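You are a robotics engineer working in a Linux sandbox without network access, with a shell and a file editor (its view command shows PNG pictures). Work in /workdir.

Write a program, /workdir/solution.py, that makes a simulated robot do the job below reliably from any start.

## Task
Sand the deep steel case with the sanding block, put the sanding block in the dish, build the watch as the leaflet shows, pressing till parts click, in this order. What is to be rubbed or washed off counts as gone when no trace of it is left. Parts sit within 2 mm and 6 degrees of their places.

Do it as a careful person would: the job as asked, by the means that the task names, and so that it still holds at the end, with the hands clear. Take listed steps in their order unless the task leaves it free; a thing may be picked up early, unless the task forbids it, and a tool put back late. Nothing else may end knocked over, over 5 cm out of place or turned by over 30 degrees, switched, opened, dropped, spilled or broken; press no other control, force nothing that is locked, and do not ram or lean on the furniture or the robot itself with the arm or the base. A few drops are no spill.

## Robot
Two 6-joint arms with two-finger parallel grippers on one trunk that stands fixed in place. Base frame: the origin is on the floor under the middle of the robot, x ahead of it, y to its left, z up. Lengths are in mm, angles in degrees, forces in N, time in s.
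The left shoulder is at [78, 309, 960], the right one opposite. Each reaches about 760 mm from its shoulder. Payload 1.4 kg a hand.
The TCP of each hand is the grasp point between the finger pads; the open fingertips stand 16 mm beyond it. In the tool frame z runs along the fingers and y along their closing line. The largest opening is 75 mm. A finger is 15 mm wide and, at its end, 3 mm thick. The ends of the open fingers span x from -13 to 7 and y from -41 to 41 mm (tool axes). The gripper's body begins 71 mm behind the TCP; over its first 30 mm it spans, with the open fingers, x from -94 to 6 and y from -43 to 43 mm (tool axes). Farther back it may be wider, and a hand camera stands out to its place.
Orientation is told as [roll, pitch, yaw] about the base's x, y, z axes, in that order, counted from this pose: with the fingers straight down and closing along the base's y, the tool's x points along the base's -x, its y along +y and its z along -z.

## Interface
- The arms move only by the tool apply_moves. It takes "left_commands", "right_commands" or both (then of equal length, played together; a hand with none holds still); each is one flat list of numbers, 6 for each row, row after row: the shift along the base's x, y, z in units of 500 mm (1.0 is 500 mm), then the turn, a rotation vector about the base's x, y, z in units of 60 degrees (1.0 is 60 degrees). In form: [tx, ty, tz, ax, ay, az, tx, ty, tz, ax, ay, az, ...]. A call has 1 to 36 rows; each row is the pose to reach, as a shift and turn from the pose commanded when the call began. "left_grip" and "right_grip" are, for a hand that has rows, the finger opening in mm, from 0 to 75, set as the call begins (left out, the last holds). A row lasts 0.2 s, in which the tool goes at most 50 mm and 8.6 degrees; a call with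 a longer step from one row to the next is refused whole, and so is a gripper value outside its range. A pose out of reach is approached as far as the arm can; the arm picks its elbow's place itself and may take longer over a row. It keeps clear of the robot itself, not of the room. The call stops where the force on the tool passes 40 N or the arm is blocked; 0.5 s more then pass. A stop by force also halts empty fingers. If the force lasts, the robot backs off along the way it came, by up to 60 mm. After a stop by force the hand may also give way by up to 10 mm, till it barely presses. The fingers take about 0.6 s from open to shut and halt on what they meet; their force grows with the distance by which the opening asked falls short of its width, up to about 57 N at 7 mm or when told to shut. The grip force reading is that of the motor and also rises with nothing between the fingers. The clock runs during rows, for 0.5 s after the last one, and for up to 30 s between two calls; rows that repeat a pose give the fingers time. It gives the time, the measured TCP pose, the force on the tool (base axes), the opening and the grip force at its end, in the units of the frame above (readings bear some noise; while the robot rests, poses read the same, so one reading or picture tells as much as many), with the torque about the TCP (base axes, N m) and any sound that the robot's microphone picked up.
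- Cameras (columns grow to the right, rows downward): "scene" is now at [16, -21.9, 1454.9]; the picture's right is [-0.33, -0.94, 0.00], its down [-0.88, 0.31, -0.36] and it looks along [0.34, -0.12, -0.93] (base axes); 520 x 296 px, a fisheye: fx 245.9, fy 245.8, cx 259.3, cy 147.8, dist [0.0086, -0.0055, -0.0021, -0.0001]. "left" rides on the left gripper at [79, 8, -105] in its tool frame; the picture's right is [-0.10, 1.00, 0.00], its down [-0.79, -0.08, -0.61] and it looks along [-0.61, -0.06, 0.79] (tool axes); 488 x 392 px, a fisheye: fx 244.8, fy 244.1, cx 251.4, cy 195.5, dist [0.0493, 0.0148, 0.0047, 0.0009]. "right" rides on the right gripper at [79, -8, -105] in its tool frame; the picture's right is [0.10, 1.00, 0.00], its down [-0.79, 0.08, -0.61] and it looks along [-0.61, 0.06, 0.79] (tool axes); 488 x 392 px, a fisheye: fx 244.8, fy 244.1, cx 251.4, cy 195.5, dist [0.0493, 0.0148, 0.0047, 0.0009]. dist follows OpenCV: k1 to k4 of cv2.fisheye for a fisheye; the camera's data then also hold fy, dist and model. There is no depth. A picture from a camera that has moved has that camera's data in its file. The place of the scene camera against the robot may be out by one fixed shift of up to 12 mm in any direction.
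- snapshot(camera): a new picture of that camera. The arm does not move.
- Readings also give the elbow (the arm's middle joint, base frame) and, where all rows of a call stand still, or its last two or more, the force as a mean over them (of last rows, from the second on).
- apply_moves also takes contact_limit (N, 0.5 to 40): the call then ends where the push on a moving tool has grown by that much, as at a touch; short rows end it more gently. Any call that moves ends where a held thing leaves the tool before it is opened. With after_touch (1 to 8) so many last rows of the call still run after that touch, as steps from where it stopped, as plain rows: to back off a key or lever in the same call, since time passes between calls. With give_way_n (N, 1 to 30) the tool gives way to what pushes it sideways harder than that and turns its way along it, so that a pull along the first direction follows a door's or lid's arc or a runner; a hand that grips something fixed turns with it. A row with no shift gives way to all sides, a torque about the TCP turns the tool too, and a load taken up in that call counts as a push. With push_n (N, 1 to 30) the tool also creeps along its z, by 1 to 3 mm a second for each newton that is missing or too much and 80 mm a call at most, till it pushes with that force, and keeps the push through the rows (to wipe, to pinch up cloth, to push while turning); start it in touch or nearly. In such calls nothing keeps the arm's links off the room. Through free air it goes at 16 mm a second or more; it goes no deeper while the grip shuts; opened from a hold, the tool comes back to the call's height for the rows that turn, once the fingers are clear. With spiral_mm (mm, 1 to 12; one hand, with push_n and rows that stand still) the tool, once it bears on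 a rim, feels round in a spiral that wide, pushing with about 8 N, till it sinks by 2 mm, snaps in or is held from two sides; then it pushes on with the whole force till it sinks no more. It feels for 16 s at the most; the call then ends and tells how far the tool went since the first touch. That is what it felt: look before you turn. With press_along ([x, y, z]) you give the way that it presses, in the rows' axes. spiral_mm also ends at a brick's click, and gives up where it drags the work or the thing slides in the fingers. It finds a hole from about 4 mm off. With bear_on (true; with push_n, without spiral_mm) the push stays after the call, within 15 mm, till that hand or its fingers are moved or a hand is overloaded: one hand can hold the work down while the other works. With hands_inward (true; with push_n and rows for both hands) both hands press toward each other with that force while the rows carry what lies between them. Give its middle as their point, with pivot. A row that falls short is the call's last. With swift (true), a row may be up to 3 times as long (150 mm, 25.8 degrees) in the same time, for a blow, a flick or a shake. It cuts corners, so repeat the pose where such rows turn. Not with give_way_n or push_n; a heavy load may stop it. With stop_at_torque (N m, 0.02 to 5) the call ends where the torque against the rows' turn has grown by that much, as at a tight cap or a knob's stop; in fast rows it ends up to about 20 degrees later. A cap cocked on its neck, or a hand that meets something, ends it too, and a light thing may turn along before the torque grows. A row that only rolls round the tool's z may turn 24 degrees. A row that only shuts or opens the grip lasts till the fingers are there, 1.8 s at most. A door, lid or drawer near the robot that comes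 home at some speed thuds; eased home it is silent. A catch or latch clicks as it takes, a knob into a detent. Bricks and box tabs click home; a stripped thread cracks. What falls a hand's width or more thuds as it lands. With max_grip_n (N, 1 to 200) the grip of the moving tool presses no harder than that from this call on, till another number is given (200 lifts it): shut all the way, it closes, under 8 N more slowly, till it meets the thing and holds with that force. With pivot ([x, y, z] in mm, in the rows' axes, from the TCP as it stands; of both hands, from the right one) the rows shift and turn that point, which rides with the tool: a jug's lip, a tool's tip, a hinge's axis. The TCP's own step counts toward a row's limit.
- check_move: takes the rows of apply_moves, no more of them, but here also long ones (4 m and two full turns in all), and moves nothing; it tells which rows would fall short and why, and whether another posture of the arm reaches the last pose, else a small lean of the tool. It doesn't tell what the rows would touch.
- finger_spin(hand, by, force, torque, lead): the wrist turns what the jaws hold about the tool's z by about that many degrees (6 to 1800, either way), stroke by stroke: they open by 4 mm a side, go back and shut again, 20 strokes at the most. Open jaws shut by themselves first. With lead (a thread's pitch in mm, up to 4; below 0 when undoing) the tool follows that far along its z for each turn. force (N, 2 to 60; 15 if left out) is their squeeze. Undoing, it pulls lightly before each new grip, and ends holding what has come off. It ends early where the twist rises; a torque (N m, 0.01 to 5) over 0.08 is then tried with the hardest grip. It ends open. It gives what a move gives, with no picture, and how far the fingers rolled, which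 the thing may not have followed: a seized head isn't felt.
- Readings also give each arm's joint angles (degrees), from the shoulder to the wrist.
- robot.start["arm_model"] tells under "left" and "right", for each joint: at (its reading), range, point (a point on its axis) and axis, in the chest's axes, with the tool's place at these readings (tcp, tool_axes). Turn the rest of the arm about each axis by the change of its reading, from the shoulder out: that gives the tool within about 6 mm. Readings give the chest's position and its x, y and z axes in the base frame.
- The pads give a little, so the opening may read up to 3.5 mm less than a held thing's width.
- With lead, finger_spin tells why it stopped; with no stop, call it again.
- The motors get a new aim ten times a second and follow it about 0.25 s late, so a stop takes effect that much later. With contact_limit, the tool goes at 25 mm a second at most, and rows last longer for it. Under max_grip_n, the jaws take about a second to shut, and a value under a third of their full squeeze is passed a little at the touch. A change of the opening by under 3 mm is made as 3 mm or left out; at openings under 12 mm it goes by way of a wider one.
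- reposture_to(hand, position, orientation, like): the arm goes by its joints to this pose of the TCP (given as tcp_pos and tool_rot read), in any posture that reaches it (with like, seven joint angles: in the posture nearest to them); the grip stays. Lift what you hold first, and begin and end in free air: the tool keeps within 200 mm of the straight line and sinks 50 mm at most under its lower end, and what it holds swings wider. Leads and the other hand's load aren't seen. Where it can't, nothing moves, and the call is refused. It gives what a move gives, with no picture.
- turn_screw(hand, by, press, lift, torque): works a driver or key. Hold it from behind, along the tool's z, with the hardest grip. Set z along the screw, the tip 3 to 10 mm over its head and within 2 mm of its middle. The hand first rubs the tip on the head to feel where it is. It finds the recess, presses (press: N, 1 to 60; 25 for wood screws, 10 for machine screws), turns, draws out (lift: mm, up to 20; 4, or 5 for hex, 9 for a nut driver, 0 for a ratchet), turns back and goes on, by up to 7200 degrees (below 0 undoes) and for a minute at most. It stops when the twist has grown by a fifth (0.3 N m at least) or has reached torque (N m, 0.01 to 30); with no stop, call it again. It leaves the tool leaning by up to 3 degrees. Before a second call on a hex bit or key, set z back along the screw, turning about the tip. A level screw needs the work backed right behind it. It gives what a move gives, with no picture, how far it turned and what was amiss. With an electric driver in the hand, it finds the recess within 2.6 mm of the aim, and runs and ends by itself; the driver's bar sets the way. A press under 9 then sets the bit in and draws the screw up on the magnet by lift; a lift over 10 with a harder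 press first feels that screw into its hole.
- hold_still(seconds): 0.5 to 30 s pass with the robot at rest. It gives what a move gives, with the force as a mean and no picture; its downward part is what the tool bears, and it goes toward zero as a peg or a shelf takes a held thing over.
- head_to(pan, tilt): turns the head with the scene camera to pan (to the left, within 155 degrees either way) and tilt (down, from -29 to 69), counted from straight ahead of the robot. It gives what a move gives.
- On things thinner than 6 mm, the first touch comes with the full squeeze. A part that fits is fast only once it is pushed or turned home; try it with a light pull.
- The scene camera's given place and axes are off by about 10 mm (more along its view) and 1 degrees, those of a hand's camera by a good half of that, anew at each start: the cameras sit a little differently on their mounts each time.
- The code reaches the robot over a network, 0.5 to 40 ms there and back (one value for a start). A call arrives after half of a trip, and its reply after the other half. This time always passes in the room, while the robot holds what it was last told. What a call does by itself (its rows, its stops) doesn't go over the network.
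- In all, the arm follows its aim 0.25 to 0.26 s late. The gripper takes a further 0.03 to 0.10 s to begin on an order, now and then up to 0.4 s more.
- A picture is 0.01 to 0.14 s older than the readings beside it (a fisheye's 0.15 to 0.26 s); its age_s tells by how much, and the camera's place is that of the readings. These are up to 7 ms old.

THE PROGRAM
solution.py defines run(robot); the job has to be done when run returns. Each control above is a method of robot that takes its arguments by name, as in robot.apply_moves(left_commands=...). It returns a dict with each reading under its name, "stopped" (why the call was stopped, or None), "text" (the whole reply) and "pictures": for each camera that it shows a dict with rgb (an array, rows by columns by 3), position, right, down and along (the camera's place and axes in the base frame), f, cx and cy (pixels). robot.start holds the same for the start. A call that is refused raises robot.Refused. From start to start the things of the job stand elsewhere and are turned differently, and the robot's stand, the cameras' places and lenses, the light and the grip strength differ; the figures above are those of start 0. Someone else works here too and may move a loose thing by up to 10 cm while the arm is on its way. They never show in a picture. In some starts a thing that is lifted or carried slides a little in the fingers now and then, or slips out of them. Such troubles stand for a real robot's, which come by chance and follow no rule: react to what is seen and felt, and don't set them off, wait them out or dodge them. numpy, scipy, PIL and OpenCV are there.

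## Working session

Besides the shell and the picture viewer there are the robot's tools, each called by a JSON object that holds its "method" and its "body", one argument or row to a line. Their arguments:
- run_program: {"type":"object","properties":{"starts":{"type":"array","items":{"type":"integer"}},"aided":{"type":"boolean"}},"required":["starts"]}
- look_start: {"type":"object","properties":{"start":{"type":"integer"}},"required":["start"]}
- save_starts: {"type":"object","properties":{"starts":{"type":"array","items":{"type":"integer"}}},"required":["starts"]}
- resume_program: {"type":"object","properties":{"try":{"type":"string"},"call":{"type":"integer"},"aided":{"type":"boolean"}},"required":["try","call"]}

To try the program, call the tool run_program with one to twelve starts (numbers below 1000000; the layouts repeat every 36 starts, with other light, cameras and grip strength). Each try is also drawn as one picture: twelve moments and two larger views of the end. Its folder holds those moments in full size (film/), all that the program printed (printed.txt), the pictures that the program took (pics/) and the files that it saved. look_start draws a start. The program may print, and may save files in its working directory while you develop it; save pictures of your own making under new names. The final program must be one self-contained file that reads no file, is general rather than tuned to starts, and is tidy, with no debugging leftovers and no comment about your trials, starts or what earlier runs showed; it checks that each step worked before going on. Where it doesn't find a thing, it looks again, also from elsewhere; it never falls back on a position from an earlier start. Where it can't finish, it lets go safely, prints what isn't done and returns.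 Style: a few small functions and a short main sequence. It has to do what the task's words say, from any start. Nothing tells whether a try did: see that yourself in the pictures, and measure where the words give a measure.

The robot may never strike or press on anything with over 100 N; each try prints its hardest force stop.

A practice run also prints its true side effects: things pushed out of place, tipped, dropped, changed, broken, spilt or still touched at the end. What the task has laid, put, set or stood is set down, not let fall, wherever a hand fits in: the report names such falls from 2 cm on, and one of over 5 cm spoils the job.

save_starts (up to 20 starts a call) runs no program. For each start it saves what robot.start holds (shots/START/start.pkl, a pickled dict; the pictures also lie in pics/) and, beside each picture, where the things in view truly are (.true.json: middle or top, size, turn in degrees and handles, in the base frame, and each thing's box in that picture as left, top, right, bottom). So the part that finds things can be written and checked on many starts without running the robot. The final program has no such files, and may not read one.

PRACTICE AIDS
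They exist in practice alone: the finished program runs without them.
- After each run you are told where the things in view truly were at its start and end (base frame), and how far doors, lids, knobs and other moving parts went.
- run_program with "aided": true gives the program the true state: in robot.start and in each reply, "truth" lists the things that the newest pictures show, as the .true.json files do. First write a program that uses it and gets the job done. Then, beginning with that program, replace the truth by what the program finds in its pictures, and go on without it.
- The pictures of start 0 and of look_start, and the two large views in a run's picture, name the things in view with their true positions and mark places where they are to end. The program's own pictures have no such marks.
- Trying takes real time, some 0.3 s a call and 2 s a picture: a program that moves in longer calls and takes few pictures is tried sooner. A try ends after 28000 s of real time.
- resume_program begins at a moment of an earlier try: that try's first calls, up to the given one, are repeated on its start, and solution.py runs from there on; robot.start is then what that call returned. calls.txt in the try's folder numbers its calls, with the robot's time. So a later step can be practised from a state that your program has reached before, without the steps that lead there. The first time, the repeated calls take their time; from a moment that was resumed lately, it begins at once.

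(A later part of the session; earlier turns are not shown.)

```bash
cd /workdir && W=190 ./ev 57 305 321 291 | grep -v "STEP [1-4] " ; python3 dev/q3.py 57
```

```text
== 305
 291.1 STEP 5 @147
 407 STEP 6 @210
 521.3 STEP 7 @279
 699.5 TR before case 2,-1 y-91 t0 z22..33 | dial -1,-1 y-89 t0 z24..31 | glass 0,-1 y32 t0 z33..38
 726.1 TEXT ['heard: snap', 'stopped in row 3 (left hand): the arm was blocked (hand on something outside); the commanded pose is now the measured one'] [-3.4, 2.3, 0.6] width 7.7
 728.5 TR after clicks 1 case 2,-1 y-91 t0 z22..33 | dial 0,-1 y-89 t0 z24..31 | glass 0,-1 y32 t0 z32..37
 728.5 STEP 8 @433
 803.7 TR before case 2,-1 y-91 t0 z22..33 | dial 0,-1 y-89 t0 z24..31 | glass 0,-1 y32 t0 z32..37 | bezel 0,-1 y-148 t0 z32..39
 855.1 TEXT ['heard: snap', 'stopped in row 3 (right hand): the arm was blocked (hand on something outside); the commanded pose is now the measured one'] [-3.8, -2.8, 1.9] width 38.6
 857.6 TR after clicks 1 case 3,-1 y-91 t0 z22..33 | dial 0,-1 y-89 t0 z24..31 | glass 0,-1 y32 t0 z32..37 | bezel 0,-1 y-149 t0 z31..38
 857.6 STEP 9 @520
1078.9 PRINT the buckle strap did not click
1202.5 PRINT the left arm does not get to its place
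== 321
 197.9 STEP 5 @95
 269.4 STEP 6 @143
 350.4 STEP 7 @201
 423.7 TR before case 2,0 y-90 t0 z22..33 | dial 0,0 y-90 t0 z24..31 | glass 0,0 y-94 t0 z33..38
 441.8 TEXT ['heard: snap', 'stopped in row 2 (left hand): the arm was blocked (hand on something outside); the commanded pose is now the measured one'] [1.9, -1.1, 1.9] width 8.2
 444.2 TR after clicks 1 case 2,0 y-90 t0 z22..33 | dial 0,0 y-90 t0 z24..31 | glass 0,0 y-95 t0 z32..37
 444.2 STEP 8 @276
 499.5 TR before case 2,0 y-90 t0 z22..33 | dial 0,0 y-90 t0 z24..31 | glass 0,0 y-95 t0 z32..37 | bezel 0,0 y147 t0 z32..39
 524 TEXT ['heard: snap', 'stopped in row 2 (left hand): the arm was blocked (hand on something outside); the commanded pose is now the measured one'] [1.1, -0.7, 1.1] width 39.7
 526.4 TR after clicks 1 case 2,0 y-90 t0 z22..33 | dial 0,0 y-90 t0 z24..31 | glass 0,0 y-95 t0 z32..37 | bezel 0,0 y147 t0 z31..38
 526.4 STEP 9 @335
 605.2 PRINT the left arm does not get to its place
 694.7 PRINT the left arm does not get to its place
 776.9 PRINT the left arm can't reach
1020.2 TR before case 2,0 y-90 t0 z22..33 | dial 0,0 y-90 t0 z24..31 | glass 0,0 y-95 t0 z32..37 | bezel 0,0 y147 t0 z31..38 | buckle 0,69 y-91 t1 z22..28
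1038.6 TEXT ['heard: snap'] [4.3, -3, 33.8] width 38.0
1043.3 TR after clicks 1 case 2,1 y-89 t0 z22..33 | dial 0,1 y-89 t0 z24..31 | glass 0,1 y-94 t0 z32..37 | bezel 0,1 y148 t0 z31..38 | buckle -1,68 y-90 t0 z22..26
1043.3 STEP 10 @631
1130.8 TR before case 2,1 y-90 t0 z22..33 | dial 0,1 y-90 t0 z24..31 | glass 0,1 y-95 t0 z32..37 | bezel 0,1 y148 t0 z31..38 | buckle 0,67 y-90 t0 z22..26 | tail 1,-80 y-89 t0 z23..28
1147.8 TEXT ['heard: snap'] [1.6, 1.5, 9.9] width 37.8
1151.5 TR after clicks 1 case 2,1 y-90 t0 z22..33 | dial 0,1 y-90 t0 z24..31 | glass 0,1 y-94 t0 z32..37 | bezel 0,1 y148 t0 z31..38 | buckle 0,67 y-90 t0 z22..26 | tail 1,-80 y-89 t0 z22..2
1151.5 STEP 11 @702
1159.2 STEP 12 @707
1159.2 STEP 13 @707
== 291
 215.3 STEP 5 @99
 378.1 STEP 6 @208
 467.1 STEP 7 @270
 533.8 TR before case 2,0 y-90 t0 z22..33 | dial 0,0 y-89 t0 z24..31 | glass 0,0 y-148 t0 z33..38
 560.7 TEXT ['heard: snap', 'stopped in row 3 (left hand): the arm was blocked (hand on something outside); the commanded pose is now the measured one'] [-10.6, 6.5, 2.3] width 7.5
 563.1 TR after clicks 1 case 2,0 y-90 t0 z22..33 | dial 0,0 y-89 t0 z24..31 | glass 0,0 y-148 t0 z32..37
 563.1 STEP 8 @343
 628.7 TR before case 1,0 y-90 t0 z22..33 | dial -1,0 y-89 t0 z24..31 | glass -1,0 y-148 t0 z32..37 | bezel -1,0 y-85 t0 z32..39
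 646.1 TEXT ['heard: snap', 'stopped in row 3 (left hand): the arm was blocked (hand on something outside); the commanded pose is now the measured one'] [-8.7, 4.7, 2.0] width 39.5
 648.6 TR after clicks 1 case 2,0 y-89 t0 z22..33 | dial -1,0 y-89 t0 z24..31 | glass -1,0 y-147 t0 z32..37 | bezel -1,0 y-83 t0 z31..38
 648.6 STEP 9 @411
 962.6 TR before case 2,0 y-89 t0 z22..33 | dial -1,0 y-89 t0 z24..31 | glass -1,0 y-147 t0 z32..37 | bezel -1,0 y-83 t0 z31..38 | buckle -1,66 y-90 t1 z22..28
 988.4 TEXT ['stopped in row 3 (left hand): the arm was blocked (hand on something outside); the commanded pose is now the measured one'] [-10.3, 4.1, 1.5] width 39.0
 990.8 TR after clicks 0 case 2,0 y-90 t0 z22..33 | dial -1,0 y-89 t0 z24..31 | glass -1,0 y-148 t0 z32..37 | bezel -1,0 y-83 t0 z31..38 | buckle -1,66 y-89 t1 z22..28
 990.8 TR before case 2,0 y-90 t0 z22..33 | dial -1,0 y-89 t0 z24..31 | glass -1,0 y-148 t0 z32..37 | bezel -1,0 y-83 t0 z31..38 | buckle -1,66 y-89 t1 z22..28
1015.9 TEXT ['heard: snap', 'stopped in row 3 (left hand): the arm was blocked (hand on something outside); the commanded pose is now the measured one'] [-9.8, 4.4, 2.1] width 39.0
1018.3 TR after clicks 1 case 2,-1 y-90 t0 z22..33 | dial -1,0 y-90 t0 z24..31 | glass 0,-1 y-148 t0 z32..37 | bezel 0,-1 y-84 t0 z31..38 | buckle -1,66 y-89 t0 z22..26
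1018.3 STEP 10 @630
1142.6 TR before case 2,-1 y-90 t0 z22..33 | dial -1,0 y-90 t0 z24..31 | glass 0,-1 y-148 t0 z32..37 | bezel 0,-1 y-84 t0 z31..38 | buckle -1,66 y-89 t0 z22..26 | tail -1,-82 y-91 t0 z23..28
1189.8 TEXT ['heard: snap', 'stopped in row 3 (right hand): the arm was blocked (hand on something outside); the commanded pose is now the measured one'] [-9.4, -4.9, 3.2] width 38.0
1192.2 TR after clicks 1 case 2,-1 y-93 t0 z22..33 | dial -1,-1 y-92 t0 z24..31 | glass 0,-1 y-151 t0 z32..37 | bezel 0,-1 y-86 t0 z31..38 | buckle 2,65 y-92 t0 z22..26 | tail -5,-82 y-93 t0
1192.2 STEP 11 @723
1201.9 STEP 12 @729
1201.9 STEP 13 @729
57 291 buck #74-76 grip[62.  0.  1.] goal  0.1 bel  0.1 | case 1 1 1 1 | held    0 t 6 end[-0.8 24.3] z29 | free    2 t 1 end[-0.3 24.3] z22
57 291 tail #99-101 grip[66. -0. -3.] goal -0.7 bel -0.7 | case 0 0 0 0 | held   -1 t 7 end[  0.2 -24.3] z28 | free   -1 t 0 end[  0.2 -25.3] z23
57 305 buck #79-81 grip[43. -0.  3.] goal -0.8 bel -0.6 | case -1 4 4 4 | held   -1 t 9 end[-0.5 26.3] z30 | free    2 t 0 end[-17.3  25.3] z6
57 319 buck #56-58 grip[43. -1. -4.] goal  0.1 bel  0.1 | case 0 0 0 0 | held    0 t 3 end[ 0.2 26.3] z28 | free   -3 t 1 end[-0.  24.4] z22
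57 319 tail #71-73 grip[63.  0.  1.] goal  0.1 bel -0.0 | case 0 0 0 0 | held    0 t 0 end[  1.2 -24.3] z28 | free    0 t 0 end[  1.2 -24.3] z23
57 321 buck #80-81 grip[34.  0.  3.] goal -0.3 bel -0.5 | case 0 0 0 | held    0 t 1 end[ 2.2 26.3] z29 | free   -1 t 1 end[-0.5 26.3] z22
57 321 tail #91-92 grip[55. -0.  1.] goal  1.0 bel  1.1 | case 1 0 0 | held    1 t 1 end[  0.2 -24.3] z29 | free    1 t 0 end[  0.2 -23.3] z23
```

```bash
cd /workdir && W=250 ./lg 57 305 'STEP 9' 90 1 'regain\|play\|rise\|detect parts\|detect dish\|detect strap rest\|detect sanding'
```

```text
 857.6 STEP 9 @520
 857.6 > fit_strap buckle strap @520
 857.6 > straighten buckle strap @520
 867.9 look #74 right (-68.9 -63.3 44 y-74.8 t6.0) holder 0.96 shift [0.1 0.8 -0.6]
 867.9 case (0.5 -0.7 21.7 y-0.8 t0.0) T[3 -1 22..33 y-91 t0] E[-0.5 0.2 -0.4 0.2d]
 867.9 > take buckle strap [0 3.5 3.5 7 7] [] @525
 867.9 route buckle strap left tool (-102.3 -42 18.1 y-136.6 t15.1) lean 14 goal 2 cpu 0.4
 902.2 look #75 left (-102.3 -42.9 44.2 y-136.2 t14.8) holder 0.86 shift [1.3 1.7 -2.5]
 902.2 detect buckle strap any ok #75 0.72 q 0.88 next [0.47] (-134.5 -74.4 -1.2 y43.2 t0.1) T[-104 -45 0..4 y-137 t0] E[0.5 -0.2 -1.3 0.2d]
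 902.2 route buckle strap left tool (-101.9 -41.3 18.2 y-136.8 t15.3) lean 14 goal 2 cpu 0.3
 909.6 arrive [1 -0.9 1.8] F [-0.5, 1.1, -0.9]
 910.8 detect buckle strap ok #76 0.53 q 0.82 next [] (-134.4 -74.6 -1.6 y43 t0.5) T[-104 -45 0..4 y-137 t0] E[0.6 -0.5 -1.9 0.0d]
 910.8 look #76 left (-101.8 -46.3 4.2 y-136.8 t15.3) holder 0.90 shift [0.9 -0.2 -0.3]
 916.2 arrive [2.2 -1.2 3.7] F [0.6, -0.2, 0.1]
 921.3 arrive [0.4 -0.5 1.3] F [-0.7, 0.7, 0.0]
 922.5 detect buckle strap ok #77 0.49 q 0.77 next [] (-133.9 -74.5 -2.3 y43.1 t0.5) T[-104 -45 0..4 y-137 t0] E[1 -0.3 -1.9 0.1d]
 922.5 look #77 left (-104.2 -45.2 3.4 y-136.7 t15.6) holder 0.88 shift [0 0 -0]
 926.1 grip 0 -> 20 drift [0.1 0 -1.5]
 928.8 look #78 left (-103 -40.6 12.8 y-137 t15.7) holder 0.94 shift [-1.5 -1.1 0.2] | load q 0.75 d [-0.1 -0.2 0][0 -0.2 0.5] at (-133.5 -69.2 8.8 y43.1 t0.7) T[-103 -40 10..17 y-137 t5] E[0.5 -0.1 -2.9 0.1d]
 928.8 route buckle strap left tool (-101 -36.8 28.2 y-137 t15.7) lean 15 goal 2 cpu 0.1
 928.8 > land left case (0 24.4 8.2 y90 t7.0) [0.50 1 2] @556
 937.7 look #79 left (-0.6 62.3 50 y-91.3 t20.0) holder 0.94 shift [-0.1 -2.1 1.3] | load q 0.72 d [-1 -0.4 -0.3][-4.2 -0.3 0.6] at (-0.5 19.4 46.4 y89.5 t11.1) T[0 63 45..56 y-91 t13] E[-0.7 -0.9 -1.8 0.5d]
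 943.2 arrive [1.9 -1.6 4.5] F [3.2, -0.6, 0.8]
 948.7 arrive [-1 0.1 -4.2] F [5.0, -1.1, -1.3]
 954.1 arrive [-0.4 0.5 -2.5] F [3.8, -2.3, 0.3]
 955.2 look #80 left (-1.4 69.3 29.6 y-91.4 t17.1) holder 0.94 shift [-2 1.8 -1.5] | load q 0.45 d [0.1 0.1 0.1][0 0.1 -0.1] at (-1.8 26.4 25.8 y89.2 t6.2) T[-2 71 26..35 y-91 t8] E[0.4 -1.9 -3.2 0.2d]
 961 arrive [0.8 0 -0.9] F [2.9, -0.8, -0.3]
 966.3 arrive [0.4 0 0.3] F [3.6, -1.0, -1.4]
 967.4 look #81 left (0.5 67.6 33.5 y-91.2 t17.5) holder 0.97 shift [-0.7 1 -0.4] | load q 0.55 d [0 0 0.1][0 0 0] at (0.3 24.7 29.8 y89.4 t6.8) T[0 69 30..39 y-91 t9] E[0.3 -1.6 -2.3 0.4d]
 967.4 > let_go left @586
 969 grip 30.5 -> 30.9 drift [0.3 0.4 -0.1]
 972.6 detect buckle strap NO #82 0.14 q 0.17 next [] (1.4 30.7 27.1 y97.5 t32.3) T[-19 68 6..10 y-88 t0] E[16.6 5.1 15.8 5.5d]
 972.6 look #82 left (0.1 70.3 60.5 y-91 t17.4) holder 0.86 shift [-0.3 2.2 -2.9]
 972.6 > straighten buckle strap @591
 988.3 look #83 left (-67.3 59.6 47.8 y74.8 t6.3) holder 0.92 shift [0.9 -2.1 2.2]
 988.3 case (-0.4 -0.2 21.7 y4.5 t0.0) T[1 0 22..33 y-86 t0] E[0.6 -0.1 -0.4 0.5d]
 988.3 > search buckle strap @596
 997.3 look #84 left (-52.7 89 126.5 y15.1 t19.5) holder 0.94 shift [0.2 -0.7 0.9]
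 997.3 detect buckle strap any ok #84 0.55 q 0.65 next [0.27] (-16.9 25.4 5.6 y91.4 t0.2) T[-19 68 6..10 y-88 t0] E[0.8 0.1 -0.4 -0.6d]
 997.3 > pinch bezel -4.46 @601
1010.6 look #85 left (5.6 1.2 52 y-24.9 t30.6) holder 0.91 shift [1.1 1.3 1.9]
1016.1 arrive [0.3 -1.4 0.7] F [-2.5, 1.0, 0.4]
1021.4 arrive [0.2 -1.7 -0.3] F [-0.5, -0.3, -0.2]
1022.5 look #86 left (2.3 -3.6 35.9 y-25.6 t29.9) holder 0.89 shift [-0.6 -0.6 0.1]
1028.2 arrive [-0.2 -0.6 -0.3] F [-2.1, 2.1, -0.4]
1029.3 look #87 left (2.7 -1.1 35.9 y-25.5 t30.1) holder 0.89 shift [0.2 0.3 0.2]
1031.5 grip 0 -> 45.5 drift [-0.4 -0.7 0]
1035.3 grip 56 -> 56.6 drift [-1.4 0.6 -2.9]
1046.9 look #88 left (-70.1 63.3 43.3 y74.7 t5.8) holder 0.93 shift [-0.8 0.4 -0.6]
1046.9 case (0 -0.5 21.7 y0 t0.0) T[2 -1 22..33 y-90 t0] E[0 0.5 -0.4 0.0d]
1046.9 > click_in buckle strap [. .] 38 @632
1078.9 look #89 right (-105.8 -68.6 135.5 y-90 t6.0) holder 0.95 shift [0.9 -0.5 0.2]
1078.9 detect buckle strap any ok #89 0.53 q 0.82 next [] (-17.1 24.9 5.6 y92.2 t0.1) T[-19 68 6..10 y-88 t0] E[0 -0.5 -0.4 0.2d]
1078.9 < click_in False
1078.9 ! fit_strap Trouble('the buckle strap did not click')
1078.9 PRINT the buckle strap did not click
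1078.9 > fit_strap buckle strap @642
1078.9 > straighten buckle strap @642
1086.3 look #90 right (-68.6 -61.5 50.4 y-75.1 t5.8) holder 0.96 shift [-0.8 0.9 -0.2]
1086.3 case (0.1 -0.8 21.7 y0.1 t0.0) T[2 -1 22..33 y-90 t0] E[0.1 0.2 -0.4 0.1d]
1086.3 > take buckle strap [0 3.5 3.5 7 7] [] @647
1086.3 route buckle strap left tool (-26.8 93.6 24.3 y-87.5 t23.7) lean 7 goal 0 cpu 12.7
1128.2 look #91 left (-20 93 48.7 y-86.8 t24.0) holder 0.74 shift [0 0.8 0.3]
1128.2 detect buckle strap any ok #91 0.40 q 0.65 next [] (-16.7 25.6 5.9 y92.7 t0.3) T[-19 68 6..10 y-88 t0] E[0.1 0.3 0.1 0.7d]
1128.2 route buckle strap left tool (-26.9 97 24.5 y-87.4 t29.3) lean 18 goal 0 cpu 13.8
1148.5 arrive [0.9 -0.1 6.9] F [-1.2, 1.3, 3.9]
1153.8 arrive [0.7 0.3 6.6] F [-2.1, 1.4, 4.2]
1159.1 arrive [1 0.1 6.6] F [-1.1, 1.2, 3.5]
1160.3 detect buckle strap ok #92 0.37 q 0.55 next [] (-16.7 26.9 5.3 y92.5 t0.3) T[-19 68 6..10 y-88 t0] E[0.3 1.6 -0.4 0.5d]
1160.3 look #92 left (-20.5 92.2 18.3 y-87 t29.8) holder 0.67 shift [0 0.4 1.1]
1166.1 arrive [0.9 0.6 7.9] F [-3.2, 2.0, 4.8]
1171.4 arrive [1.1 0.1 8.2] F [-2.0, 1.4, 3.9]
1176.8 arrive [2.1 0.9 8.1] F [-3.1, 0.6, 4.0]
1177.9 detect buckle strap ok #93 0.46 q 0.65 next [] (-16.8 24.2 6.1 y92.6 t0.2) T[-19 68 6..10 y-88 t0] E[0.1 -1.1 0.2 0.6d]
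1177.9 look #93 left (-20.2 93.1 18.5 y-87.6 t29.4) holder 0.66 shift [-0.7 -0.8 0.2]
1183.9 arrive [1.5 0.1 8.1] F [-2.6, 1.7, 4.4]
1189.2 arrive [1.3 -0.8 8.2] F [-6.2, 2.1, 6.0]
1194.6 arrive [0.8 -0.2 8.2] F [-2.3, 0.9, 4.5]
1195.7 detect buckle strap ok #94 0.38 q 0.59 next [] (-16.8 27.5 5.9 y92.7 t0.3) T[-19 68 6..10 y-88 t0] E[0 2.1 0.1 0.7d]
1195.7 look #94 left (-21.9 90.2 19.1 y-87.3 t29.4) holder 0.69 shift [-0.4 -0.2 0.2]
1201.4 arrive [0.9 0 7.6] F [-1.9, 1.0, 3.3]
1202.5 detect buckle strap ok #95 0.42 q 0.59 next [] (-17 25.7 6.4 y92.4 t0.2) T[-19 68 6..10 y-88 t0] E[0 0.4 0.5 0.4d]
1202.5 look #95 left (-21.4 94.2 18.2 y-87.3 t29.4) holder 0.67 shift [-0.1 0.3 -0]
1202.5 ! take Trouble('the left arm does not get to its place')
1202.5 ! fit_strap Trouble('the left arm does not get to its place')
1202.5 PRINT the left arm does not get to its place
1202.5 > fit_strap buckle strap @705
1202.5 > straighten buckle strap @705
1221.3 look #96 left (-68.2 61.4 46.9 y74.2 t6.0) holder 0.92 shift [-0.5 -1.1 -1.8]
1221.3 case (0.2 -0.7 21.7 y0.2 t0.0) T[2 -1 22..33 y-90 t0] E[0.2 0.3 -0.4 0.2d]
```

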